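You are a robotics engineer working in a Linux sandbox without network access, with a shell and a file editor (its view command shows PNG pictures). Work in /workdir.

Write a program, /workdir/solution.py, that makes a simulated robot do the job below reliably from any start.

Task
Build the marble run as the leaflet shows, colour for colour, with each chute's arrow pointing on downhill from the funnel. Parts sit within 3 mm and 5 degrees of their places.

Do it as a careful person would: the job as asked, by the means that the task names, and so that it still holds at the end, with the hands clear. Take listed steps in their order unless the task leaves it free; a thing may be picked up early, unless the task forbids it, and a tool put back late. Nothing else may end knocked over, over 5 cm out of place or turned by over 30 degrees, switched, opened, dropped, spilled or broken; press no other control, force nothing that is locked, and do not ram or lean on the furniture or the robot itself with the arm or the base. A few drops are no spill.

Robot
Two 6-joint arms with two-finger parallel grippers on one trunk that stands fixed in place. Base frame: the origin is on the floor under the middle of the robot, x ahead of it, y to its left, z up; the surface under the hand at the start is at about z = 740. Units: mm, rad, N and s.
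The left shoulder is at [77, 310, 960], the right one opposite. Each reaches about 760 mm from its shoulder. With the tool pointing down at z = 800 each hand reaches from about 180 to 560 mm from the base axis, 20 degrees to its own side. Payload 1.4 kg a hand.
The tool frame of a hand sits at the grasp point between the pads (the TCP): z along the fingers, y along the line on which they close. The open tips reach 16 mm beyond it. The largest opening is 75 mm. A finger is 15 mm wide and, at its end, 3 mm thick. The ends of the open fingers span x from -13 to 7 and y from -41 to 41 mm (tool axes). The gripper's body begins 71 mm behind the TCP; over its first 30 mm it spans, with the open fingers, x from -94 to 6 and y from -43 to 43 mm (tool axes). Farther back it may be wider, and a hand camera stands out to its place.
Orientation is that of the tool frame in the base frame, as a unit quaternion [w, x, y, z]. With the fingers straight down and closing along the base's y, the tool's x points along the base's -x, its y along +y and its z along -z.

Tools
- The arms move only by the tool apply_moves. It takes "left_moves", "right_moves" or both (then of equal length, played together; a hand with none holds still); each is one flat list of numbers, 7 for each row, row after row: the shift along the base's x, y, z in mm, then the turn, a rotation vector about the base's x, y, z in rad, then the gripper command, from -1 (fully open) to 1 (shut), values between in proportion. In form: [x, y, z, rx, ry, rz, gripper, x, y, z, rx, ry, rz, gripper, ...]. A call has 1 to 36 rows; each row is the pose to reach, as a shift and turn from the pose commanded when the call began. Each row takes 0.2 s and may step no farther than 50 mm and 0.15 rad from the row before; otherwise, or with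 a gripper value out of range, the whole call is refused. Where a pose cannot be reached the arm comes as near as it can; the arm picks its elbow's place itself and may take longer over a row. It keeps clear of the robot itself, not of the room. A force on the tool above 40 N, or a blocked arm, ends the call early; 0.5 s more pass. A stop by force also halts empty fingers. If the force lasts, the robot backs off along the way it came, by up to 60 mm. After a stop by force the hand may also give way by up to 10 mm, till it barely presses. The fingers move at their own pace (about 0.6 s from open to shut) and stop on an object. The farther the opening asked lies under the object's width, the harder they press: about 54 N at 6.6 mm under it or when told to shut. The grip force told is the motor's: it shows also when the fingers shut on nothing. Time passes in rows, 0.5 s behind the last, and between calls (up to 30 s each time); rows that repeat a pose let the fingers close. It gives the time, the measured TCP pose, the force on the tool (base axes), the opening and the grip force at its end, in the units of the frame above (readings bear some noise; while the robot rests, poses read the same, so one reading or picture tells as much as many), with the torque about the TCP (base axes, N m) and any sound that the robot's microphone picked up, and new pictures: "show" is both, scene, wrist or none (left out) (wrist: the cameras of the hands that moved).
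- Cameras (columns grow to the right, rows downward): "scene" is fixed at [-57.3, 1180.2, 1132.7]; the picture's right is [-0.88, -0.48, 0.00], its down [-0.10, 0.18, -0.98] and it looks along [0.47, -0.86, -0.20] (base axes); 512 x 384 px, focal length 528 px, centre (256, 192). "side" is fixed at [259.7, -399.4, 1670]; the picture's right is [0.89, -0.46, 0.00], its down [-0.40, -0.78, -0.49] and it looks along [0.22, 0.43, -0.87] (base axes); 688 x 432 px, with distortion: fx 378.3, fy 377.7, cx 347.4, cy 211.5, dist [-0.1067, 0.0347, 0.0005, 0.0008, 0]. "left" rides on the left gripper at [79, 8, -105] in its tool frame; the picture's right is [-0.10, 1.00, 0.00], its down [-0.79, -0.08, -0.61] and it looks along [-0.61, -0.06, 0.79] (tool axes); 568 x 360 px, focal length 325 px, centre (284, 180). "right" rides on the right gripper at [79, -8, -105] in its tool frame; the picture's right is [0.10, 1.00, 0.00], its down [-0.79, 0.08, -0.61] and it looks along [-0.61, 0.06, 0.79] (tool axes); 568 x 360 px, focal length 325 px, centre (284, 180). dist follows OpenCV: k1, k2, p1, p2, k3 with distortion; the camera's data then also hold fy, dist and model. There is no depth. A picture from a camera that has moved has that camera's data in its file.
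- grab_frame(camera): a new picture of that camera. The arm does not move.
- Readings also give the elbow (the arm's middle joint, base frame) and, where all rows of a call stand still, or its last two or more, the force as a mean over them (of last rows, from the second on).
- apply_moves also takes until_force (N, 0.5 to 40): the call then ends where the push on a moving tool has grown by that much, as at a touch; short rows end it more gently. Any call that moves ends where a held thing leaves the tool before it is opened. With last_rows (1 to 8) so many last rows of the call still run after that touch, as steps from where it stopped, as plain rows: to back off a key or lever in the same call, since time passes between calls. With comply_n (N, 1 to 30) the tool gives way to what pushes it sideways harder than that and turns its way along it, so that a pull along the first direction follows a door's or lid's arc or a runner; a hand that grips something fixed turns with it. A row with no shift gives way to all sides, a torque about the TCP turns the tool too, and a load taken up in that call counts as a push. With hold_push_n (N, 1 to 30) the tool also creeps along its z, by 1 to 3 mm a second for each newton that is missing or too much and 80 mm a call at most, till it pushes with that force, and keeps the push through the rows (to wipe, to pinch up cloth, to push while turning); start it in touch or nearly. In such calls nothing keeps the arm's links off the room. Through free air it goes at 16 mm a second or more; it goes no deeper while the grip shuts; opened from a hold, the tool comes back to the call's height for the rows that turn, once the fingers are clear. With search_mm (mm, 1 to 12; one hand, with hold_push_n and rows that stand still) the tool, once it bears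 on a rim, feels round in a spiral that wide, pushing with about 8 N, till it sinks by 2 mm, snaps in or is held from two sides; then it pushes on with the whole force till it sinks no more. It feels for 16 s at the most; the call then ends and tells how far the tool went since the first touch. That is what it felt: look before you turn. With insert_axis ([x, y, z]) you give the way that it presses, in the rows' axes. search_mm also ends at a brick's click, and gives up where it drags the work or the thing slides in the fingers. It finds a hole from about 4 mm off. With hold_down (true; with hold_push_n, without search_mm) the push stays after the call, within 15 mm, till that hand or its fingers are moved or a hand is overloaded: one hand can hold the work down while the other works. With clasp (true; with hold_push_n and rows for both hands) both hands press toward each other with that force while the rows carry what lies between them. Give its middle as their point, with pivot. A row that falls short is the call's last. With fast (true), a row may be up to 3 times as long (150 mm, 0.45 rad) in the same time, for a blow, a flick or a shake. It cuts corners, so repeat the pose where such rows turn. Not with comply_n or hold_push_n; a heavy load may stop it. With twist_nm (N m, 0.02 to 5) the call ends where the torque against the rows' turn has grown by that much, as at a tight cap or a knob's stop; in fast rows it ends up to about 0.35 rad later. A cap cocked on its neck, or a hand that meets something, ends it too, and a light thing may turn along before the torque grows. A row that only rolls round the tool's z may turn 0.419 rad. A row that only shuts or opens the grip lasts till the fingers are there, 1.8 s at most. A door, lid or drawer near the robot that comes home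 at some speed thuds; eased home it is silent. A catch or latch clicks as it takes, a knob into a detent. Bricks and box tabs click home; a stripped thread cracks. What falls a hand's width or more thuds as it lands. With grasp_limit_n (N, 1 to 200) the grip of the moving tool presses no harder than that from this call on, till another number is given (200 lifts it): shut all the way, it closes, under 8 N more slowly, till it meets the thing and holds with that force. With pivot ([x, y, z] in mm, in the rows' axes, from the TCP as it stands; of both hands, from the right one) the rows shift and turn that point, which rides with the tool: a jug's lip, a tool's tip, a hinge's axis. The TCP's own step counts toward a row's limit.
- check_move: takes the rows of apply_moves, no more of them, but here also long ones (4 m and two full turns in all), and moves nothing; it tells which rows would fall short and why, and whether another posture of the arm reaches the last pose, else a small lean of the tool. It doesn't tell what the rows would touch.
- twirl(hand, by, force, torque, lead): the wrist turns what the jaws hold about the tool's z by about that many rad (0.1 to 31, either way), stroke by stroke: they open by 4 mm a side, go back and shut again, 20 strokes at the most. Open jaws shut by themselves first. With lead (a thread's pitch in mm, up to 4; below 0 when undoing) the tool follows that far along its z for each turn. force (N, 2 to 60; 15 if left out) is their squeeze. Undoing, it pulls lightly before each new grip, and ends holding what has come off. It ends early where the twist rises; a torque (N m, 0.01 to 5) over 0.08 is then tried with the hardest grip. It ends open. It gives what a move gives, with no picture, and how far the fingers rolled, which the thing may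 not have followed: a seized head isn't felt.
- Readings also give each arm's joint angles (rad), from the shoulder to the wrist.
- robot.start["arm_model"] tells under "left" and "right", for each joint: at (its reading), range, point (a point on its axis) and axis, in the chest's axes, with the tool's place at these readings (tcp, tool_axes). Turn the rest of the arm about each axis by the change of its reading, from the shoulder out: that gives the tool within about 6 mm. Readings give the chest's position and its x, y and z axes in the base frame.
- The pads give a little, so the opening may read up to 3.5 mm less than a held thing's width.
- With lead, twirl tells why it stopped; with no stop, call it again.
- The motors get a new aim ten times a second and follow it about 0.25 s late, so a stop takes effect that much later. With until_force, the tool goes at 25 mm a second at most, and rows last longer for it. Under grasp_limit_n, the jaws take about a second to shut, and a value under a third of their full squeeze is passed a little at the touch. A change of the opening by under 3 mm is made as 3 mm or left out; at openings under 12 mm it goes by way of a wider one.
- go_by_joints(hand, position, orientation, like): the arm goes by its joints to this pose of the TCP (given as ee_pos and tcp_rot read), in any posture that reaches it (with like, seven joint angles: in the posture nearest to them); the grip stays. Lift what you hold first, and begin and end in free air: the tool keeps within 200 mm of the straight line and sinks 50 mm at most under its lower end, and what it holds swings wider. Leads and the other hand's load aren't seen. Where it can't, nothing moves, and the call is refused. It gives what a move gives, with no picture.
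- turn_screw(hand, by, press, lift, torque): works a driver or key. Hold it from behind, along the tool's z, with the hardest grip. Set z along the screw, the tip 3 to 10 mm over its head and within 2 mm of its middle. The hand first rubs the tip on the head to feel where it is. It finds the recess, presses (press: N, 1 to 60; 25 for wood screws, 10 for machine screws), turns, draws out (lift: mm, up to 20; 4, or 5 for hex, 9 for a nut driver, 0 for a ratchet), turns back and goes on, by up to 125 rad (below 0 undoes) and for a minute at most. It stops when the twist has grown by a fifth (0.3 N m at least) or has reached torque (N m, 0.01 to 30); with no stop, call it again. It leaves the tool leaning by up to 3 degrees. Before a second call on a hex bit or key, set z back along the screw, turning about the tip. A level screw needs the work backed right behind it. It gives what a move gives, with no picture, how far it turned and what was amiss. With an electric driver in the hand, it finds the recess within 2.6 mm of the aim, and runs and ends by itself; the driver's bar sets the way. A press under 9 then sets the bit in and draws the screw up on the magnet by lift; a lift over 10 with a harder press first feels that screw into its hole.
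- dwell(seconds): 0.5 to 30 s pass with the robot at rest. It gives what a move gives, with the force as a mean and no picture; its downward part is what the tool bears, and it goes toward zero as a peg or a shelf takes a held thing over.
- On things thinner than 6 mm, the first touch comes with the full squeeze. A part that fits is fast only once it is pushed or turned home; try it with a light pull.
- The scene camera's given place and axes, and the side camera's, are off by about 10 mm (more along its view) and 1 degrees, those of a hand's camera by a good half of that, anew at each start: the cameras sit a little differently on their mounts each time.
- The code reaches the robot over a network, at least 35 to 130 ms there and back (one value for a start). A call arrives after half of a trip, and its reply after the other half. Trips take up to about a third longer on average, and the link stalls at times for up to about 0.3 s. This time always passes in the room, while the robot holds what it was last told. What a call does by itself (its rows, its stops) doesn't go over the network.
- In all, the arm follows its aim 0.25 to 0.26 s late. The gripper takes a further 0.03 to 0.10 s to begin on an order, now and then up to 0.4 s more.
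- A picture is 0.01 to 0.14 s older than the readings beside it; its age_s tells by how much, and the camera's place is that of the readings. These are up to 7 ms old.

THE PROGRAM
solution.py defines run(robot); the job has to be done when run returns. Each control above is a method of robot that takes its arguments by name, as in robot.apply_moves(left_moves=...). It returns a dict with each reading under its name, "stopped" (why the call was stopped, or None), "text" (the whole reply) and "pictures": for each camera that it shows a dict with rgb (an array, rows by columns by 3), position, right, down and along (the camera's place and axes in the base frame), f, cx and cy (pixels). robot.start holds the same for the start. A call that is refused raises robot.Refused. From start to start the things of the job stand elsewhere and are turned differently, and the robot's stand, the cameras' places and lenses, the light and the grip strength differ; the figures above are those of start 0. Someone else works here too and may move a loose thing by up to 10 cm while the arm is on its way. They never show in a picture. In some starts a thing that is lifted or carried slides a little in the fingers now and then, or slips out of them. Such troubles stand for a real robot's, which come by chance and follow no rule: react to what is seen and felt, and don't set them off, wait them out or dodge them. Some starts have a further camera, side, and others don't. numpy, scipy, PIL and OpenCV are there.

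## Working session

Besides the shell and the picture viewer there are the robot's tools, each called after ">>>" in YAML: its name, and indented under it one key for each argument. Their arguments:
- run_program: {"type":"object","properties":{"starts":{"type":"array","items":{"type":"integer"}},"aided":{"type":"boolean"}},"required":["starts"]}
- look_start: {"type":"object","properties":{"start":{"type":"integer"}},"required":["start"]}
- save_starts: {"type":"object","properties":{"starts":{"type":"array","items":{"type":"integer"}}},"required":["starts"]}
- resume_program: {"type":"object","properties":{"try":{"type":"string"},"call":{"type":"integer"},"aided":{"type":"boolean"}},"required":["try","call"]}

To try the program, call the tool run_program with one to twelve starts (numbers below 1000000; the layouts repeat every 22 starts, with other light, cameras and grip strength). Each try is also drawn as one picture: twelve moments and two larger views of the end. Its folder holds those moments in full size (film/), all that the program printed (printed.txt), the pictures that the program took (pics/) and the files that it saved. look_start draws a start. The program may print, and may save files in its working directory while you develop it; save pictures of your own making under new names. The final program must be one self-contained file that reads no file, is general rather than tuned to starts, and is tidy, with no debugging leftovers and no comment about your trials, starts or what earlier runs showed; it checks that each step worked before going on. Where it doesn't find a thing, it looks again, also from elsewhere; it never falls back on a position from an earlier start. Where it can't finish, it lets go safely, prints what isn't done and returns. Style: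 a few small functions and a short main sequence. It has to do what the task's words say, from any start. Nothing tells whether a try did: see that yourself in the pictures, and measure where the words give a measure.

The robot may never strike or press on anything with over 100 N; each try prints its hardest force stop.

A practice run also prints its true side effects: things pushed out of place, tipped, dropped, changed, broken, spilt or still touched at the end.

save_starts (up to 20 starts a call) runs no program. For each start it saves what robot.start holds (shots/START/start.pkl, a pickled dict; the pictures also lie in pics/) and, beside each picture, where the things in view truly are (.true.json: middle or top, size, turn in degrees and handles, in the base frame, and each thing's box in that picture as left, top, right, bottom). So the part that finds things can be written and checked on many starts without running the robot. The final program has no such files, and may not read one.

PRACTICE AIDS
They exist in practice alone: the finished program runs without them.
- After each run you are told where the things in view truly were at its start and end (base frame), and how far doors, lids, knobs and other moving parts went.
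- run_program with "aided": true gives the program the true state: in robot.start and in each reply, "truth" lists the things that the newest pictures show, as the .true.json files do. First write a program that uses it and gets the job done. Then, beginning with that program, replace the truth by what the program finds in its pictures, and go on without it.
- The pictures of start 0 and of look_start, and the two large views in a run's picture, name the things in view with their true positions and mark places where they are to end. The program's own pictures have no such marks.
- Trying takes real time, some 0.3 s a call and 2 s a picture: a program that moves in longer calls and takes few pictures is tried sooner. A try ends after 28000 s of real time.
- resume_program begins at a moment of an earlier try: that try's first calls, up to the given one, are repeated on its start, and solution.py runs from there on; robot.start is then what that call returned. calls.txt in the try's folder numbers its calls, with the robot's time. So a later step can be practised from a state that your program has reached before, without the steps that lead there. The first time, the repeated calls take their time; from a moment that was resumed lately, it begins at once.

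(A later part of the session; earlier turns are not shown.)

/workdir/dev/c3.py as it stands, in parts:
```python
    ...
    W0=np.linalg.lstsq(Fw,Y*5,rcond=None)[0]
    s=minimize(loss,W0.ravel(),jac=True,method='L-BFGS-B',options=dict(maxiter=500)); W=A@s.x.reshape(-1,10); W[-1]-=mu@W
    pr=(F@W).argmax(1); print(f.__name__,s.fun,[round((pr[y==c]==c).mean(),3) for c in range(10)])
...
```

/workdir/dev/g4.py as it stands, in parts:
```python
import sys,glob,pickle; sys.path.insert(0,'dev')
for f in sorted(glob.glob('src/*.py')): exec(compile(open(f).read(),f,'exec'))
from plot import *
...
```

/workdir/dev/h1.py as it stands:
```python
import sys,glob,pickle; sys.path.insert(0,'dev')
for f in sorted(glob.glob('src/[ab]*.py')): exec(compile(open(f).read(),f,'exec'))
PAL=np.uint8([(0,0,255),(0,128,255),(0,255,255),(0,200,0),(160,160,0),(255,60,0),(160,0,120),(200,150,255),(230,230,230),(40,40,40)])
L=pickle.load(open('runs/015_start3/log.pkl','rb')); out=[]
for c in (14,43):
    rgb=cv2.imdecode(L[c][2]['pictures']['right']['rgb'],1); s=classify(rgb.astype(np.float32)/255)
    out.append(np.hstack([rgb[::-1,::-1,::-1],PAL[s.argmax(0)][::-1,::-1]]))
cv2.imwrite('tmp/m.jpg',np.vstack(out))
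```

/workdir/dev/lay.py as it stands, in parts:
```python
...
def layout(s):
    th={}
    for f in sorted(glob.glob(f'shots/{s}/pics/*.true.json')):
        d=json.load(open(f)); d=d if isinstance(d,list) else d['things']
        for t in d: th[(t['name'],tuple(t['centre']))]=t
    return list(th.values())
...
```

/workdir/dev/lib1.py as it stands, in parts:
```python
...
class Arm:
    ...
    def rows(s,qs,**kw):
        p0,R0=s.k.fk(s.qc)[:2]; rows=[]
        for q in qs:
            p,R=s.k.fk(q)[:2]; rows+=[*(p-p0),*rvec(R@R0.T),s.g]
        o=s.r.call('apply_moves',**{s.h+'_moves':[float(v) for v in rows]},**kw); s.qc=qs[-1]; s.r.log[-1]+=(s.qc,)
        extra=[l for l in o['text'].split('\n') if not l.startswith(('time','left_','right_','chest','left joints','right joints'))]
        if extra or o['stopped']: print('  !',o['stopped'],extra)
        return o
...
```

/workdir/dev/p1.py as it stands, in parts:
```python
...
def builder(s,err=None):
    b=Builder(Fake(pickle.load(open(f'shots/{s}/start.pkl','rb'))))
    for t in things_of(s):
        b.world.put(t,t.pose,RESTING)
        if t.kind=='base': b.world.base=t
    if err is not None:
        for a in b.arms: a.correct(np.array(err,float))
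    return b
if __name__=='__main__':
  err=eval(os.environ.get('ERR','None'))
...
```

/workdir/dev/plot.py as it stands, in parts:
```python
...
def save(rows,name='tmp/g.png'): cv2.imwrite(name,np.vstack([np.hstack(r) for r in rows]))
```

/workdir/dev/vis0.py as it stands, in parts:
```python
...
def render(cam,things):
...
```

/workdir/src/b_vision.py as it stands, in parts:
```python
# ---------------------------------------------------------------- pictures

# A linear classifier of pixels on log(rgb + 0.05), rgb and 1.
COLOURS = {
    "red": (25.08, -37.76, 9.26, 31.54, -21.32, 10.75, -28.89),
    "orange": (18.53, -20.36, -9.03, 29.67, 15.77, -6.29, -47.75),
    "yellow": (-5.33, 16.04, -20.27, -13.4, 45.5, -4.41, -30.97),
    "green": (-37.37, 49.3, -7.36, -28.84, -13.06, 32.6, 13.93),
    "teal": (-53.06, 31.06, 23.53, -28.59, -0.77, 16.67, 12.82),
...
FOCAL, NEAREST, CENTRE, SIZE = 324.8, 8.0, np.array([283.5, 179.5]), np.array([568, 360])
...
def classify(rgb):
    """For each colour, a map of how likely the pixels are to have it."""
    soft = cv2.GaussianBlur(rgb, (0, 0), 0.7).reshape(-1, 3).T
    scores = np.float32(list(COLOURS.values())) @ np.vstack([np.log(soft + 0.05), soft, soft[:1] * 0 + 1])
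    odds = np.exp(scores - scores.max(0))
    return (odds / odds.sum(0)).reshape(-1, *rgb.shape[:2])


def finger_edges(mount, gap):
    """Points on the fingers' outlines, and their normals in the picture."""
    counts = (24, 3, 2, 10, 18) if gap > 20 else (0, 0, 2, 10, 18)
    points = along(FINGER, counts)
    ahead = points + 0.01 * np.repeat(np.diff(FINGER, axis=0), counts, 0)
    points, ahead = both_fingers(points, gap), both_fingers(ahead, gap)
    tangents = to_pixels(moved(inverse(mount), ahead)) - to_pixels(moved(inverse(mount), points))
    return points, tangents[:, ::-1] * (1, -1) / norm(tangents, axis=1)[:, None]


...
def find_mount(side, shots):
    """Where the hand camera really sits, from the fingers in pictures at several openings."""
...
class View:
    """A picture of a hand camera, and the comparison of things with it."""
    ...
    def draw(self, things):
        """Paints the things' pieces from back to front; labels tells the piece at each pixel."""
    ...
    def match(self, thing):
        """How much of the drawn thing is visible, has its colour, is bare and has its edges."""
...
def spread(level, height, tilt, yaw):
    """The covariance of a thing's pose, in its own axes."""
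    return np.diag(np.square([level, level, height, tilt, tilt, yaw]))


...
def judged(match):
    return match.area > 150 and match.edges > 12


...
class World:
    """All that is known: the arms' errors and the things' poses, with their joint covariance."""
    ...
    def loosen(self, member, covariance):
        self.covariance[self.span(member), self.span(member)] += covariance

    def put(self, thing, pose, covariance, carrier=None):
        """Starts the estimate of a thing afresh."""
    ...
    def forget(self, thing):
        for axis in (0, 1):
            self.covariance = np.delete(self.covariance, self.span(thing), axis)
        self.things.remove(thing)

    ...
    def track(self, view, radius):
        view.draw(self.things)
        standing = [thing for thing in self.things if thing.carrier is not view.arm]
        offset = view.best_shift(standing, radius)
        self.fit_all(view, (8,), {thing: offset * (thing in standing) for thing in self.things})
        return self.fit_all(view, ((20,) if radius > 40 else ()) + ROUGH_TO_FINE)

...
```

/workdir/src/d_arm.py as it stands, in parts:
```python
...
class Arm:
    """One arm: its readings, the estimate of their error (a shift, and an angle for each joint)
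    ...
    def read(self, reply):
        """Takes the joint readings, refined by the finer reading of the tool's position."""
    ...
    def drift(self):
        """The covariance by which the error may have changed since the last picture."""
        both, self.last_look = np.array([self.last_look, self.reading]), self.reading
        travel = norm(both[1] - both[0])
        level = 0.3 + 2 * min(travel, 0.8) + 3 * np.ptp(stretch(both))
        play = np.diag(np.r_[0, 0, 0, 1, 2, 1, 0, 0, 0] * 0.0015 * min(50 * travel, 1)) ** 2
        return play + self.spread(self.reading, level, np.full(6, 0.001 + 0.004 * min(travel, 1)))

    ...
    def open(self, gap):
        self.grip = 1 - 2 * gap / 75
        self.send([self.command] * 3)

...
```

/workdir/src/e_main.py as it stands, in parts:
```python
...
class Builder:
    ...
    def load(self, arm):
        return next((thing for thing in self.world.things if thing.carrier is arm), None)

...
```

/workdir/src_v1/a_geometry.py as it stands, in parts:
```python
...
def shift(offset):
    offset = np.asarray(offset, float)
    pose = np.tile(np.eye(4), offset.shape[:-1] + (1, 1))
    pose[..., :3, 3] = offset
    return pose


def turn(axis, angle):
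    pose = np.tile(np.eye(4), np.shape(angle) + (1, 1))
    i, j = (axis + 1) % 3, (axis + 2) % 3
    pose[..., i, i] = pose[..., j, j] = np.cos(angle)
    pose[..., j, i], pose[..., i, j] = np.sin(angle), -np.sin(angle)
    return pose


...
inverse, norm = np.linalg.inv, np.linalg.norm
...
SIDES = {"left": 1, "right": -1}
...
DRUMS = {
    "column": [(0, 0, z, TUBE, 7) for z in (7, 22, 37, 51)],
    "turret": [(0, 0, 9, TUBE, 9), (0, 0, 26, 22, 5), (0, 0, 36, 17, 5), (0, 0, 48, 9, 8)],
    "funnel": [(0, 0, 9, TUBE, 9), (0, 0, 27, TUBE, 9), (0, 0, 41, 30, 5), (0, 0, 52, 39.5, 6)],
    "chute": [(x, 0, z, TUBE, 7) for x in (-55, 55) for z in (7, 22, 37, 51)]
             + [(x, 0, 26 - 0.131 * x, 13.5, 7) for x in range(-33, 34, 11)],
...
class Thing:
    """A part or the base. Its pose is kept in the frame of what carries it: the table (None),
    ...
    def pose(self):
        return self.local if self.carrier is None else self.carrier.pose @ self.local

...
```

```bash
cd /workdir && cat > dev/lab.py <<'E'
"""lab.py sources...: labelled pictures (rgb, class map) from aided logs or saved starts -> tmp/lab/*.pkl"""
import sys,glob,pickle,os; sys.path.insert(0,'dev')
from lay import layout
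for f in sorted(glob.glob('src/*.py')): exec(compile(open(f).read(),f,'exec'))
os.makedirs('tmp/lab',exist_ok=True)
class Fake:
    def __init__(s,st): s.start=st
def thing_of(t):
    c,k=t['name'].split()[0],t['name'].split()[-1]
    if k not in DRUMS or t.get('tilt',0)>6: return None
    z={'base':15,'turret':28,'funnel':28}.get(k,29); foot=t['centre'][2]-z
    return Thing(c,k,shift((*t['centre'][:2],740 if abs(foot-740)<1.6 else foot))@turn(Z,np.radians(t['yaw'])))
def label(a,w,rgb,truth,first):
    for t in list(w.things): w.forget(t)
    if any(t['name'].split()[-1] in DRUMS and t.get('tilt',0)>6 for t in truth): return None
    for t in filter(None,map(thing_of,truth)):
        w.put(t,t.pose,spread(.6,.5,.004,.01) if t.pose[2,3]==740 else spread(1,1,.02,.02)); t.plugged=abs((t.pose[2,3]-760+3)%48-3)<3 and t.pose[2,3]>755
    w.loosen(a,4*a.drift())
    for m in w.arms+w.things: m.change=0*m.change
    v=View(a,rgb) if 'things' not in View.__init__.__code__.co_varnames else View(a,rgb,w.things)
    w.covariance=w.track(v,72 if first else 30); v.draw(w.things); M=[(t,v.match(t)) for t in w.things]; M=[(t,m) for t,m in M if judged(m) and t.colour not in('yellow','orange')]
    q=sum(m.support*m.edges for t,m in M)/sum(m.edges for t,m in M) if M else 1
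    if q<.6: return None
    col=v.painted[v.labels].astype(np.int8); y,x=np.mgrid[:360,:568]; C=v.camera; ray=np.dstack([(x-283.5)/FOCAL,(y-179.5)/FOCAL,np.ones_like(x)])@C[:3,:3].T
    P=C[:3,3]+ray*((740-C[2,3])/np.minimum(ray[...,2:],-1e-3)); tab=(P[...,0]>385)&(P[...,0]<765)&(abs(P[...,1])<480)
    col[(col<0)]=np.where(tab,9,10)[col<0]; col[v.hidden]=11
    return dict(png=cv2.imencode('.png',rgb)[1],col=cv2.imencode('.png',col.astype(np.uint8))[1],camera=C,q=q,side=a.side,fitted=bool(M))
for src in sys.argv[1:]:
    out=[]
    if src.isdigit():
        s=int(src); st=pickle.load(open(f'shots/{s}/start.pkl','rb')); arms=[Arm(Fake(st),h) for h in SIDES]; w=World(arms)
        for a in arms:
            rgb=st['pictures'][a.side]['rgb']; a.mount=find_mount(a.side,[(a.gap,rgb)]); out.append(label(a,w,rgb,layout(s),True))
        name='s%s'%src
    else:
        s=int(src.split('start')[1]); name=os.path.basename(src); L=pickle.load(open(src+'/log.pkl','rb')); E=[e for e in pickle.load(open(src+'/events.pkl','rb')) if e[0]=='look']
        arms={h:Arm(Fake(L[0][2]),h) for h in SIDES}; w=World(list(arms.values())); seen=set(); last=None
        for _,c,h,mount,_ in E:
            a=arms[h]; o=L[c][2]; a.read(o); a.mount=mount
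            if last is not None and norm(a.reading-last)<.15: continue
            last=a.reading; truth=list(o['truth'])
            out.append(label(a,w,cv2.imdecode(o['pictures'][h]['rgb'],1),truth,h not in seen)); seen.add(h)
    print(name,len(out),sum(d is None for d in out),end='; ',flush=True)
    pickle.dump([dict(d,s=s) for d in out if d],open(f'tmp/lab/{name}.pkl','wb'))
E
export OPENBLAS_NUM_THREADS=1; (python dev/lab.py $(seq 0 39) > tmp/o1 2>&1 &) ; python dev/lab.py runs/019_start* runs/015_start* runs/014_start0; sleep 45; cat tmp/o1; python - <<'E'
import pickle
d=pickle.load(open('/workdir/tmp/labelled.pkl','rb')); print(len(d),d[0].keys(),d[0]['cam'].keys(),d[0]['things'][0],{x['s'] for x in d})
E
```

```text
019_start0 8 0; 019_start10 8 0; 019_start20 8 0; 019_start24 8 0; 019_start39 8 0; 019_start5 8 0; 015_start0 30 0; 015_start1 29 15; 015_start3 112 1; s0 2 0; s1 2 0; s2 2 0; s3 2 0; s4 2 0; s5 2 0; s6 2 0; s7 2 0; s8 2 0; s9 2 0; s10 2 0; s11 2 0; s12 2 0; s13 2 0; s14 2 0; s15 2 0; s16 2 0; s17 2 0; s18 2 0; s19 2 0; s20 2 0; s21 2 0; s22 2 0; s23 2 0; s24 2 0; s25 2 0; s26 2 0; s27 2 0; s28 2 0; s29 2 0; s30 2 0; s31 2 0; s32 2 0; s33 2 0; s34 2 0; s35 2 0; s36 2 0; s37 2 0; s38 2 0; s39 2 0; 248 dict_keys(['s', 'h', 'cam', 'things', 'block', 'o']) dict_keys(['p', 'R', 'f', 'c', 'rgb', 'size']) ('marble run base', array([574.,  42., 740.]), array([[-0.08715574,  0.9961947 ,  0.        ],
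       [-0.9961947 , -0.08715574, -0.        ],
       [-0.        ,  0.        ,  1.        ]])) {0, 1, 2, 3, 4, 5, 6, 7, 8, 9, 10, 11, 12, 13, 14, 15, 16, 17, 18, 19, 20, 21, 22, 23, 24, 25, 26, 27, 28, 29, 30, 31, 32, 33, 34, 35, 36, 37, 38, 39}Traceback (most recent call last):
  File "/workdir/dev/lab.py", line 36, in <module>
    s=int(src.split('start')[1]); name=os.path.basename(src); L=pickle.load(open(src+'/log.pkl','rb')); E=[e for e in pickle.load(open(src+'/events.pkl','rb')) if e[0]=='look']
                                                                                                                                  ~~~~^^^^^^^^^^^^^^^^^^^^^^^^
FileNotFoundError: [Errno 2] No such file or directory: 'runs/014_start0/events.pkl'
```

```bash
cd /workdir && cat > dev/px.py <<'E'
"""Pixels for training: rgb, class, start, picture, table median, local table colour."""
import sys,glob,pickle,cv2,numpy as np; sys.path.insert(0,'dev')
rng=np.random.default_rng(0); rows=[]; n=0
def pics():
    for f in sorted(glob.glob('tmp/lab/*.pkl')):
        D=pickle.load(open(f,'rb'))
        for d in D[::len(D)//40+1]: yield d['s'],d['side'],cv2.imdecode(d['png'],1),cv2.imdecode(d['col'],0)
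    from vis0 import Cam,Thing,render,COL
    for d in pickle.load(open('tmp/labelled.pkl','rb'))[80:]:
        cam=Cam.__new__(Cam); cam.__dict__=d['cam']; things=[Thing(*t) for t in d['things']]
        items,lab=render(cam,things); col=np.array([COL.index(it[2]) for it in items]+[9])[lab].astype(np.uint8)
        v,u=np.mgrid[:360,:568]; ray=np.dstack([(u-cam.c[0])/cam.f,(v-cam.c[1])/cam.f,np.ones_like(u)])@cam.R.T
        X=cam.p+ray*((740-cam.p[2])/np.minimum(ray[...,2:],-1e-3)); tab=(X[...,0]>385)&(X[...,0]<765)&(abs(X[...,1])<480)
        col[(col==9)&~tab]=10; col[d['block']>0]=11; yield d['s'],d['h'],cam.rgb,col
META=[]
for s,h,rgb,col in pics():
    img=cv2.GaussianBlur(rgb.astype(np.float32),(0,0),.7); tab=cv2.erode(np.uint8(col==9),np.ones((5,5),np.uint8))>0
    if tab.sum()<1500: continue
    med=np.median(img[tab],0); small=cv2.resize(np.dstack([img*tab[...,None],tab]).astype(np.float32),(71,45),interpolation=cv2.INTER_AREA)
    b=cv2.GaussianBlur(small,(0,0),5)+.003*np.r_[med,1]; loc=cv2.resize(b[...,:3]/b[...,3:],(568,360))
    for c in range(12):
        m=cv2.erode(np.uint8(col==c),np.ones((5,5) if c!=11 else (13,13),np.uint8))>0
        if c in(9,10): near=cv2.dilate(np.uint8(col<9),np.ones((21,21),np.uint8))>0; m&=near|(rng.random(m.shape)<(.15 if c==9 else .03))
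        i=np.argwhere(m); i=tuple(i[rng.permutation(len(i))[:300 if c!=9 else 1000]].T); k=len(i[0])
        if k: rows.append(np.c_[img[i],np.full(k,c),np.full(k,s*2+(h=='right')),np.full(k,n),np.tile(med,(k,1)),loc[i]])
    n+=1
D=np.vstack(rows).astype(np.float32); np.save('tmp/px2.npy',D); print(D.shape,n)
E
cat > dev/cls.py <<'E'
import numpy as np,sys,glob
from scipy.optimize import minimize
np.set_printoptions(precision=3,suppress=True,linewidth=200)
for f in sorted(glob.glob('src/[ab]*.py')): exec(compile(open(f).read(),f,'exec'))
D=np.load('tmp/px2.npy'); rng=np.random.default_rng(0); y=D[:,3].astype(int); cam=D[:,4].astype(int); pic=D[:,5].astype(int)
ALLOW=np.eye(12,10); ALLOW[10,[8,9]]=1; ALLOW[11,[8,9]]=1
w=np.zeros(len(y))
for c in range(12):
    for s in np.unique(cam):
        m=(y==c)&(cam==s)
        if m.any(): w[m]=min(m.sum(),1500)/m.sum()
    w[y==c]*={9:4,8:1.5,10:1,11:.3,2:1.5}.get(c,1)/w[y==c].sum()
lg=lambda X:np.log(X+.05)
FE=dict(plain=lambda X,G,L:np.c_[lg(X),X],glob=lambda X,G,L:np.c_[lg(X),X,lg(G)],loc=lambda X,G,L:np.c_[lg(X),X,lg(L)],
        log=lambda X,G,L:np.c_[lg(X)],logglob=lambda X,G,L:np.c_[lg(X),lg(G)],logloc=lambda X,G,L:np.c_[lg(X),lg(L)])
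def feats(name,d,aug=False):
    X,G,L=d[:,:3]/255,d[:,6:9]/255,d[:,9:]/255
    if aug:
        g=np.exp(rng.normal(0,.02,X.shape)+rng.normal(0,.08,(len(X),1))); p=np.exp(rng.normal(0,.04,(len(X),1)))
        X,G,L=(np.clip(g*A**p,0,1) for A in(X,G*np.exp(rng.normal(0,.05,(len(X),1))),L))
    return FE[name](X,G,L).astype(float)
def train(name,H,mask,N=90000,it=500,reg=2e-7):
    ww=w*mask; i=rng.choice(len(y),N,p=ww/ww.sum()); F=feats(name,D[i],True); Y=ALLOW[y[i]]
    mu=F.mean(0); A=np.linalg.inv(np.linalg.cholesky(np.cov(F.T))).T; Fw=np.c_[(F-mu)@A,np.ones(N)].astype(np.float32); k=Fw.shape[1]
    def split(p): return p[:k*H].reshape(k,H),p[k*H:].reshape(k+H,10)
    def loss(p):
        U,W=split(p.astype(np.float32)); h=np.maximum(Fw@U,0); G=np.c_[Fw,h]; z=G@W; z-=z.max(1,keepdims=True); q=np.exp(z); q/=q.sum(1,keepdims=True)
        py=(q*Y).sum(1,keepdims=True); dz=((q*py-q*Y)/(py+.01)/N).astype(np.float32); r=2e-5
        return float(-np.log(py+.01).mean()+r*(p**2).sum()),np.r_[(Fw.T@((dz@W[k:].T)*(h>0))).ravel(),(G.T@dz).ravel()]+2*r*p
    W0=np.linalg.lstsq(Fw,Y*5,rcond=None)[0]; s=minimize(loss,np.r_[rng.normal(0,.4,k*H),W0.ravel(),rng.normal(0,.1,H*10)],jac=True,method='L-BFGS-B',options=dict(maxiter=it))
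    U,W=split(s.x); T=np.zeros((k,k)); T[:-1,:-1]=A; T[-1,:-1]=-mu@A; T[-1,-1]=1
    return T@U,np.vstack([T@W[:k],W[k:]]),s.fun
def predict(name,U,W,d):
    F=np.c_[feats(name,d),np.ones(len(d))]; return np.c_[F,np.maximum(F@U,0)]@W
def report(title,z,m):
    pr=z.argmax(1); ok=ALLOW[y[m],pr]>0; ok|=np.isin(y[m],(8,9))&(pr>=8); out=[]
    for c in range(11):
        k=y[m]==c; n=np.bincount(pic[m][k]); g=np.bincount(pic[m][k],ok[k])[n>60]/n[n>60]; out.append('%.2f/%.2f/%.2f'%(g.mean(),np.quantile(g,.05),np.quantile(g,.01)))
    print('%-14s'%title,*out,flush=True)
if __name__=='__main__':
    test=(cam//2)%2==1; print(' '*14,*['%-14s'%c for c in COLOURS])
    report('present',predict('plain',np.zeros((7,0)),np.array(list(COLOURS.values())).T,D[test]),test)
    for a in sys.argv[1:]:
        name,H=a.split(':'); U,W,f=train(name,int(H),~test,60000,300); report('%s %.3f'%(a,f),predict(name,U,W,D[test]),test)
E
export OPENBLAS_NUM_THREADS=1; python dev/px.py && (python dev/cls.py plain:0 glob:0 loc:0 log:10 > tmp/o1 2>&1 & python dev/cls.py plain:10 glob:10 loc:10 logloc:10 > tmp/o2 2>&1; wait; cat tmp/o1 tmp/o2)
```

```text
(1415410, 12) 375
               red            orange         yellow         green          teal           blue           purple         pink           pale           table         
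present        0.97/0.90/0.86 0.97/0.90/0.89 0.93/0.76/0.65 0.93/0.81/0.64 0.98/0.94/0.92 0.99/0.96/0.90 0.98/0.94/0.91 0.97/0.83/0.62 1.00/1.00/1.00 0.95/0.71/0.39 0.94/0.80/0.61
plain:0 0.122  0.97/0.91/0.86 0.95/0.88/0.86 0.92/0.75/0.63 0.93/0.80/0.62 0.98/0.94/0.93 0.99/0.95/0.90 0.97/0.88/0.83 0.94/0.75/0.60 1.00/1.00/1.00 0.95/0.71/0.40 0.95/0.79/0.61
glob:0 0.107   0.97/0.90/0.87 0.96/0.88/0.87 0.91/0.70/0.59 0.92/0.77/0.61 0.99/0.96/0.93 0.99/0.95/0.90 0.98/0.95/0.94 0.96/0.79/0.65 1.00/1.00/1.00 0.98/0.83/0.79 0.97/0.88/0.78
loc:0 0.104    0.97/0.91/0.86 0.96/0.88/0.86 0.91/0.71/0.59 0.93/0.81/0.63 0.99/0.96/0.92 0.98/0.91/0.81 0.98/0.95/0.94 0.96/0.79/0.61 1.00/1.00/0.99 1.00/0.98/0.96 0.98/0.93/0.89
log:10 0.072   0.98/0.93/0.90 0.96/0.90/0.88 0.93/0.78/0.68 0.94/0.83/0.65 0.98/0.94/0.93 0.99/0.95/0.89 0.99/0.96/0.94 0.95/0.78/0.65 1.00/1.00/0.99 0.99/0.97/0.96 0.97/0.92/0.88
               red            orange         yellow         green          teal           blue           purple         pink           pale           table         
present        0.97/0.90/0.86 0.97/0.90/0.89 0.93/0.76/0.65 0.93/0.81/0.64 0.98/0.94/0.92 0.99/0.96/0.90 0.98/0.94/0.91 0.97/0.83/0.62 1.00/1.00/1.00 0.95/0.71/0.39 0.94/0.80/0.61
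plain:10 0.068 0.99/0.96/0.92 0.97/0.92/0.90 0.94/0.78/0.68 0.94/0.82/0.65 0.99/0.95/0.94 0.99/0.95/0.89 0.98/0.94/0.91 0.95/0.75/0.65 1.00/1.00/0.99 0.99/0.94/0.89 0.97/0.90/0.85
glob:10 0.045  0.98/0.93/0.90 0.98/0.93/0.91 0.94/0.74/0.64 0.94/0.78/0.65 0.99/0.96/0.94 0.99/0.96/0.92 0.99/0.95/0.94 0.97/0.85/0.73 0.99/0.96/0.90 0.99/0.97/0.95 0.97/0.91/0.85
loc:10 0.041   0.99/0.94/0.91 0.98/0.95/0.93 0.93/0.74/0.53 0.95/0.85/0.69 0.99/0.97/0.93 0.99/0.94/0.90 0.99/0.96/0.93 0.96/0.77/0.67 1.00/0.99/0.94 1.00/0.98/0.96 0.97/0.92/0.88
logloc:10 0.048 0.99/0.94/0.91 0.98/0.95/0.92 0.94/0.76/0.65 0.95/0.84/0.68 0.99/0.97/0.93 0.99/0.95/0.91 0.98/0.94/0.89 0.97/0.82/0.67 1.00/0.99/0.91 1.00/0.98/0.97 0.97/0.93/0.90
```

```bash
cd /workdir && cat > dev/cls2.py <<'E'
from cls import *
def trainm(name,counts,mask,N=60000,it=400,r=1e-5,seed=0):
    rng=np.random.default_rng(seed); ww=w*mask; i=rng.choice(len(y),N,p=ww/ww.sum()); F=feats(name,D[i],True); own=np.repeat(np.arange(10),counts); Y=ALLOW[y[i]][:,own].astype(np.float32)
    mu=F.mean(0); A=np.linalg.inv(np.linalg.cholesky(np.cov(F.T))).T; Fw=np.c_[(F-mu)@A,np.ones(N)].astype(np.float32); k=Fw.shape[1]
    def loss(p):
        z=Fw@p.astype(np.float32).reshape(k,-1); z-=z.max(1,keepdims=True); q=np.exp(np.maximum(z,-40)); q/=q.sum(1,keepdims=True); py=(q*Y).sum(1,keepdims=True)
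        return float(-np.log(py+.01).mean(dtype=float)+r*(p**2).sum()),(Fw.T@((q*py-q*Y)/(py+.01)/N)).ravel()+2*r*p
    Z=np.zeros((N,len(own)))
    for c in range(10):
        m=np.flatnonzero(y[i]==c); b=np.argsort(np.argsort(F[m,:3].sum(1)+rng.normal(0,.3,len(m))))*counts[c]//len(m); Z[m,np.flatnonzero(own==c)[b]]=1
    M=Z.T@Fw[:,:-1]/Z.sum(0)[:,None]; W0=2*np.c_[M,-(M**2).sum(1)/2].T
    s=minimize(loss,W0.ravel(),jac=True,method='L-BFGS-B',options=dict(maxiter=it)); T=np.zeros((k,k)); T[:-1,:-1]=A; T[-1,:-1]=-mu@A; T[-1,-1]=1
    return T@s.x.reshape(k,-1),own,s.fun
def predm(name,W,own,d):
    z=np.c_[feats(name,d),np.ones(len(d))]@W; q=np.exp(z-z.max(1,keepdims=True)); return q@np.eye(10)[own]
if __name__=='__main__':
    test=(cam//2)%2==1
    for a in sys.argv[1:]:
        name,H=a.split(':'); W,own,f=trainm(name,list(map(int,H)),~test); report('%s %.3f'%(a,f),predm(name,W,own,D[test]),test)
E
export OPENBLAS_NUM_THREADS=1; (python dev/cls2.py log:1121111123 log:2221111224 log:2232222235 plain:1121111123 plain:2221111224 > tmp/o1 2>&1 & python dev/cls2.py logloc:1121111123 logloc:2221111224 loc:1121111123 logglob:2221111224 > tmp/o2 2>&1; wait; cat tmp/o1 tmp/o2)
```

```text
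log:1121111123 0.128 0.96/0.89/0.85 0.94/0.86/0.80 0.92/0.73/0.62 0.92/0.79/0.61 0.98/0.94/0.93 0.98/0.93/0.87 0.97/0.90/0.84 0.93/0.71/0.54 1.00/1.00/1.00 0.96/0.79/0.48 0.95/0.83/0.66
log:2221111224 0.127 0.97/0.91/0.87 0.94/0.86/0.81 0.92/0.73/0.62 0.92/0.79/0.61 0.98/0.94/0.93 0.98/0.93/0.87 0.97/0.90/0.85 0.94/0.72/0.54 1.00/1.00/1.00 0.97/0.85/0.55 0.95/0.85/0.71
log:2232222235 0.127 0.97/0.91/0.86 0.94/0.87/0.81 0.92/0.74/0.62 0.92/0.78/0.59 0.98/0.94/0.93 0.98/0.94/0.87 0.97/0.89/0.84 0.94/0.71/0.54 1.00/1.00/1.00 0.97/0.83/0.52 0.95/0.85/0.71
plain:1121111123 0.103 0.98/0.92/0.88 0.96/0.88/0.86 0.93/0.75/0.66 0.93/0.82/0.63 0.98/0.95/0.94 0.99/0.95/0.90 0.98/0.94/0.90 0.94/0.76/0.62 1.00/1.00/1.00 0.98/0.90/0.77 0.96/0.90/0.77
plain:2221111224 0.102 0.98/0.92/0.86 0.96/0.90/0.87 0.93/0.76/0.65 0.93/0.82/0.63 0.98/0.94/0.94 0.99/0.95/0.90 0.98/0.92/0.89 0.94/0.77/0.62 1.00/1.00/1.00 1.00/0.99/0.97 0.98/0.94/0.91
logloc:1121111123 0.105 0.95/0.83/0.67 0.95/0.88/0.84 0.92/0.70/0.61 0.93/0.82/0.64 0.99/0.96/0.91 0.98/0.91/0.87 0.98/0.94/0.93 0.95/0.77/0.60 1.00/1.00/0.99 1.00/0.99/0.98 0.97/0.92/0.89
logloc:2221111224 0.103 0.96/0.87/0.76 0.95/0.88/0.84 0.92/0.70/0.61 0.93/0.82/0.64 0.99/0.96/0.92 0.98/0.93/0.88 0.98/0.94/0.93 0.95/0.78/0.60 1.00/1.00/0.99 1.00/0.99/0.99 0.97/0.93/0.90
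loc:1121111123 0.082 0.97/0.91/0.86 0.96/0.89/0.86 0.93/0.72/0.62 0.94/0.81/0.65 0.99/0.96/0.92 0.98/0.92/0.89 0.98/0.95/0.94 0.96/0.79/0.61 1.00/1.00/0.99 1.00/0.99/0.98 0.98/0.94/0.91
logglob:2221111224 0.112 0.97/0.88/0.79 0.95/0.86/0.81 0.91/0.68/0.56 0.92/0.78/0.61 0.98/0.95/0.92 0.98/0.95/0.87 0.98/0.93/0.91 0.95/0.83/0.61 1.00/1.00/1.00 0.98/0.84/0.79 0.96/0.87/0.79
```

```bash
cd /workdir && cat > dev/cls3.py <<'E'
from cls2 import *
import re
best=min((trainm('plain',list(map(int,sys.argv[1])),y>=0,100000,700,6e-6,seed) for seed in range(2)),key=lambda r:r[2]); W,own,f=best
W=np.round(W-W[:,-1:],1); m=np.arange(len(y))%3==0; report('final %.3f'%f,predm('plain',W,own,D[m]),m)
names=['red','orange','yellow','green','teal','blue','purple','pink','pale','table']
txt='COLOURS = {\n'+''.join('    "%s": [%s],\n'%(n,(',\n'+' '*(9+len(n))).join('(%s)'%', '.join('%g'%(v+0) for v in r) for r in W.T[own==c])) for c,n in enumerate(names))+'}\n'
s=open('src/b_vision.py').read(); a=s.index('COLOURS = {'); b=s.index('}\n',a)+2; open('src/b_vision.py','w').write(s[:a]+txt+s[b:]); print(txt)
E
export OPENBLAS_NUM_THREADS=1; sed -i "s/^    report('present'.*$//" dev/cls.py; python dev/cls3.py 1221111124 && python - <<'E'
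s=open('src/b_vision.py').read()
a=s.index("    soft = cv2.GaussianBlur(rgb, (0, 0), 0.7)"); b=s.index("def finger_edges")
s=s[:a]+'''    soft = cv2.GaussianBlur(rgb, (0, 0), 0.7).reshape(-1, 3).T
    features = np.vstack([np.log(soft + 0.05), soft, np.ones_like(soft[:1])])
    scores = [np.float32(rows) @ features for rows in COLOURS.values()]
    highest = np.vstack(scores).max(0)
    odds = np.array([np.exp(np.maximum(score - highest, -30)).sum(0) for score in scores])
    return (odds / odds.sum(0)).reshape(-1, *rgb.shape[:2])


'''+s[b:]
s=s.replace("# A linear classifier of pixels on log(rgb + 0.05), rgb and 1.","# For each colour, rows of weights on a pixel's log(rgb + 0.05), rgb and 1: the best row wins.")
open('src/b_vision.py','w').write(s)
E
python dev/h1.py
```

```text
final 0.093    0.97/0.88/0.75 0.97/0.90/0.86 0.94/0.77/0.68 0.93/0.81/0.67 0.99/0.96/0.94 0.99/0.95/0.92 0.99/0.94/0.92 0.96/0.79/0.66 1.00/1.00/1.00 1.00/0.99/0.98 0.98/0.93/0.90
COLOURS = {
    "red": [(5.5, -9.5, -8.7, 34.9, -51.9, 51.7, -34.8)],
    "orange": [(16.8, 7.6, -32.6, -32.9, -52.8, 124.1, -31),
               (-4.3, 8.6, -21.1, 42.4, -26, 20.3, -45.6)],
    "yellow": [(2, 26.1, -46.4, -46.5, -38, 143.4, -49.9),
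               (-6.8, 34.9, -31.9, -32.4, 24, 23.3, -16.3)],
    "green": [(-14.6, 45.1, -29, -67, -2.7, 73, 4.8)],
    "teal": [(-22.7, 30.4, -7.3, -66.6, 1.4, 62.2, 7.8)],
    "blue": [(-15.4, 12.6, 5.6, -40.3, -79.7, 113, 14)],
    "purple": [(2.4, -3.6, -0.3, -30.7, -102, 137.1, 2.4)],
    "pink": [(5.6, -1.7, -8.3, 8.3, -110.5, 122.5, -10.7)],
    "pale": [(-2, 12.9, -9.4, -45.6, -33.9, 83, 10.6),
             (-2.1, 14.6, -15.7, -23.5, -41.5, 75.8, -8.3)],
    "table": [(1.6, 18.7, -21.7, -37.1, -52.9, 82.1, 2.8),
              (-2.1, 14.5, -15.4, -23.3, -41.6, 74.1, -7.4),
              (1.6, 17.1, -4.7, -12.4, -45.3, 7.6, 32.5),
              (0, 0, 0, 0, 0, 0, 0)],
}
```

View /workdir/tmp/m.jpg

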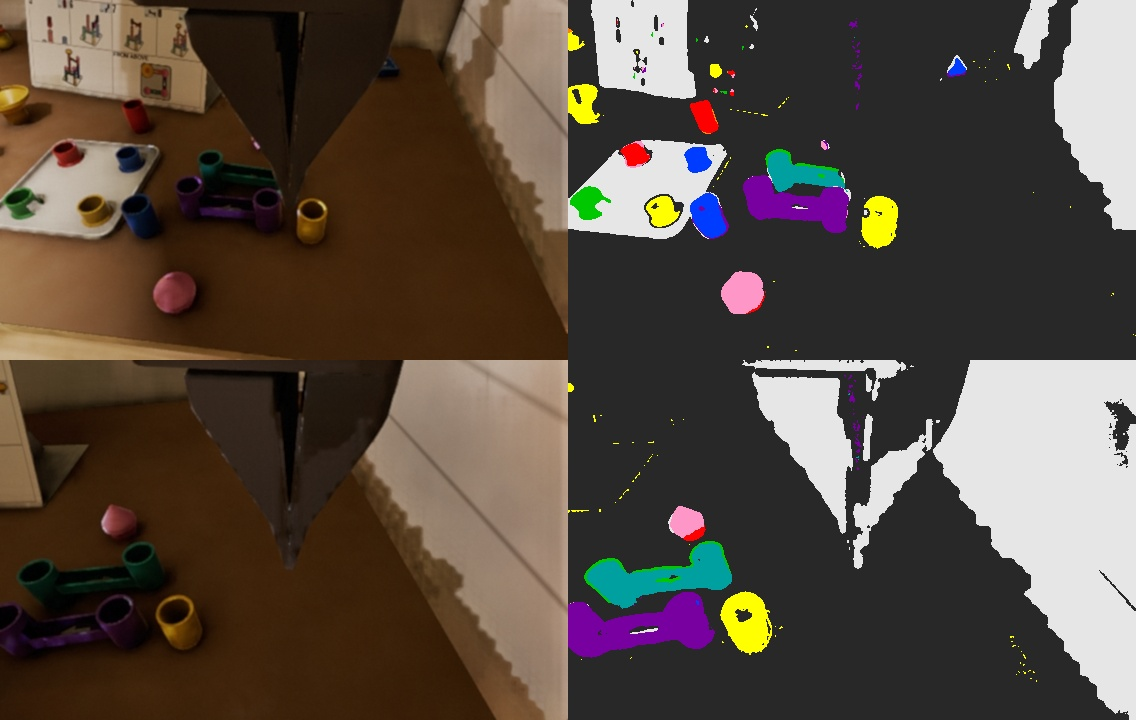

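```bash
cd /workdir && cat > dev/cls4.py <<'E'
from cls2 import *
W=np.vstack(list(COLOURS.values())).T; own=np.repeat(np.arange(10),[len(r) for r in COLOURS.values()]); pr=predm('plain',W,own,D).argmax(1)
for c in range(10):
    k=y==c; n=np.bincount(pic[k]); g=np.bincount(pic[k],pr[k]==c)[n>60]/n[n>60]; print(list(COLOURS)[c],np.quantile(g,(.5,.05,.01,0)),np.bincount(pr[k],minlength=10)/k.sum())
E
python dev/cls4.py
```

```text
red [0.983 0.89  0.725 0.68 ] [0.968 0.001 0.    0.    0.    0.    0.002 0.02  0.004 0.006]
orange [0.977 0.9   0.877 0.81 ] [0.007 0.966 0.002 0.    0.    0.    0.    0.    0.002 0.024]
yellow [0.97  0.777 0.669 0.53 ] [0.    0.    0.941 0.    0.    0.    0.    0.    0.015 0.043]
green [0.94  0.823 0.667 0.568] [0.    0.    0.001 0.932 0.004 0.    0.    0.    0.063 0.001]
teal [0.997 0.957 0.942 0.923] [0.    0.    0.    0.006 0.99  0.    0.    0.    0.002 0.002]
blue [1.    0.96  0.918 0.873] [0.    0.    0.    0.    0.    0.991 0.004 0.    0.004 0.   ]
purple [0.993 0.953 0.943 0.93 ] [0.    0.    0.    0.    0.    0.001 0.986 0.001 0.009 0.002]
pink [0.992 0.79  0.644 0.48 ] [0.031 0.    0.    0.    0.    0.    0.003 0.957 0.008 0.001]
pale [0.99  0.818 0.629 0.417] [0.    0.    0.    0.    0.    0.    0.    0.    0.961 0.039]
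table [1.    0.962 0.679 0.524] [0.    0.    0.001 0.    0.    0.    0.    0.    0.009 0.989]
```

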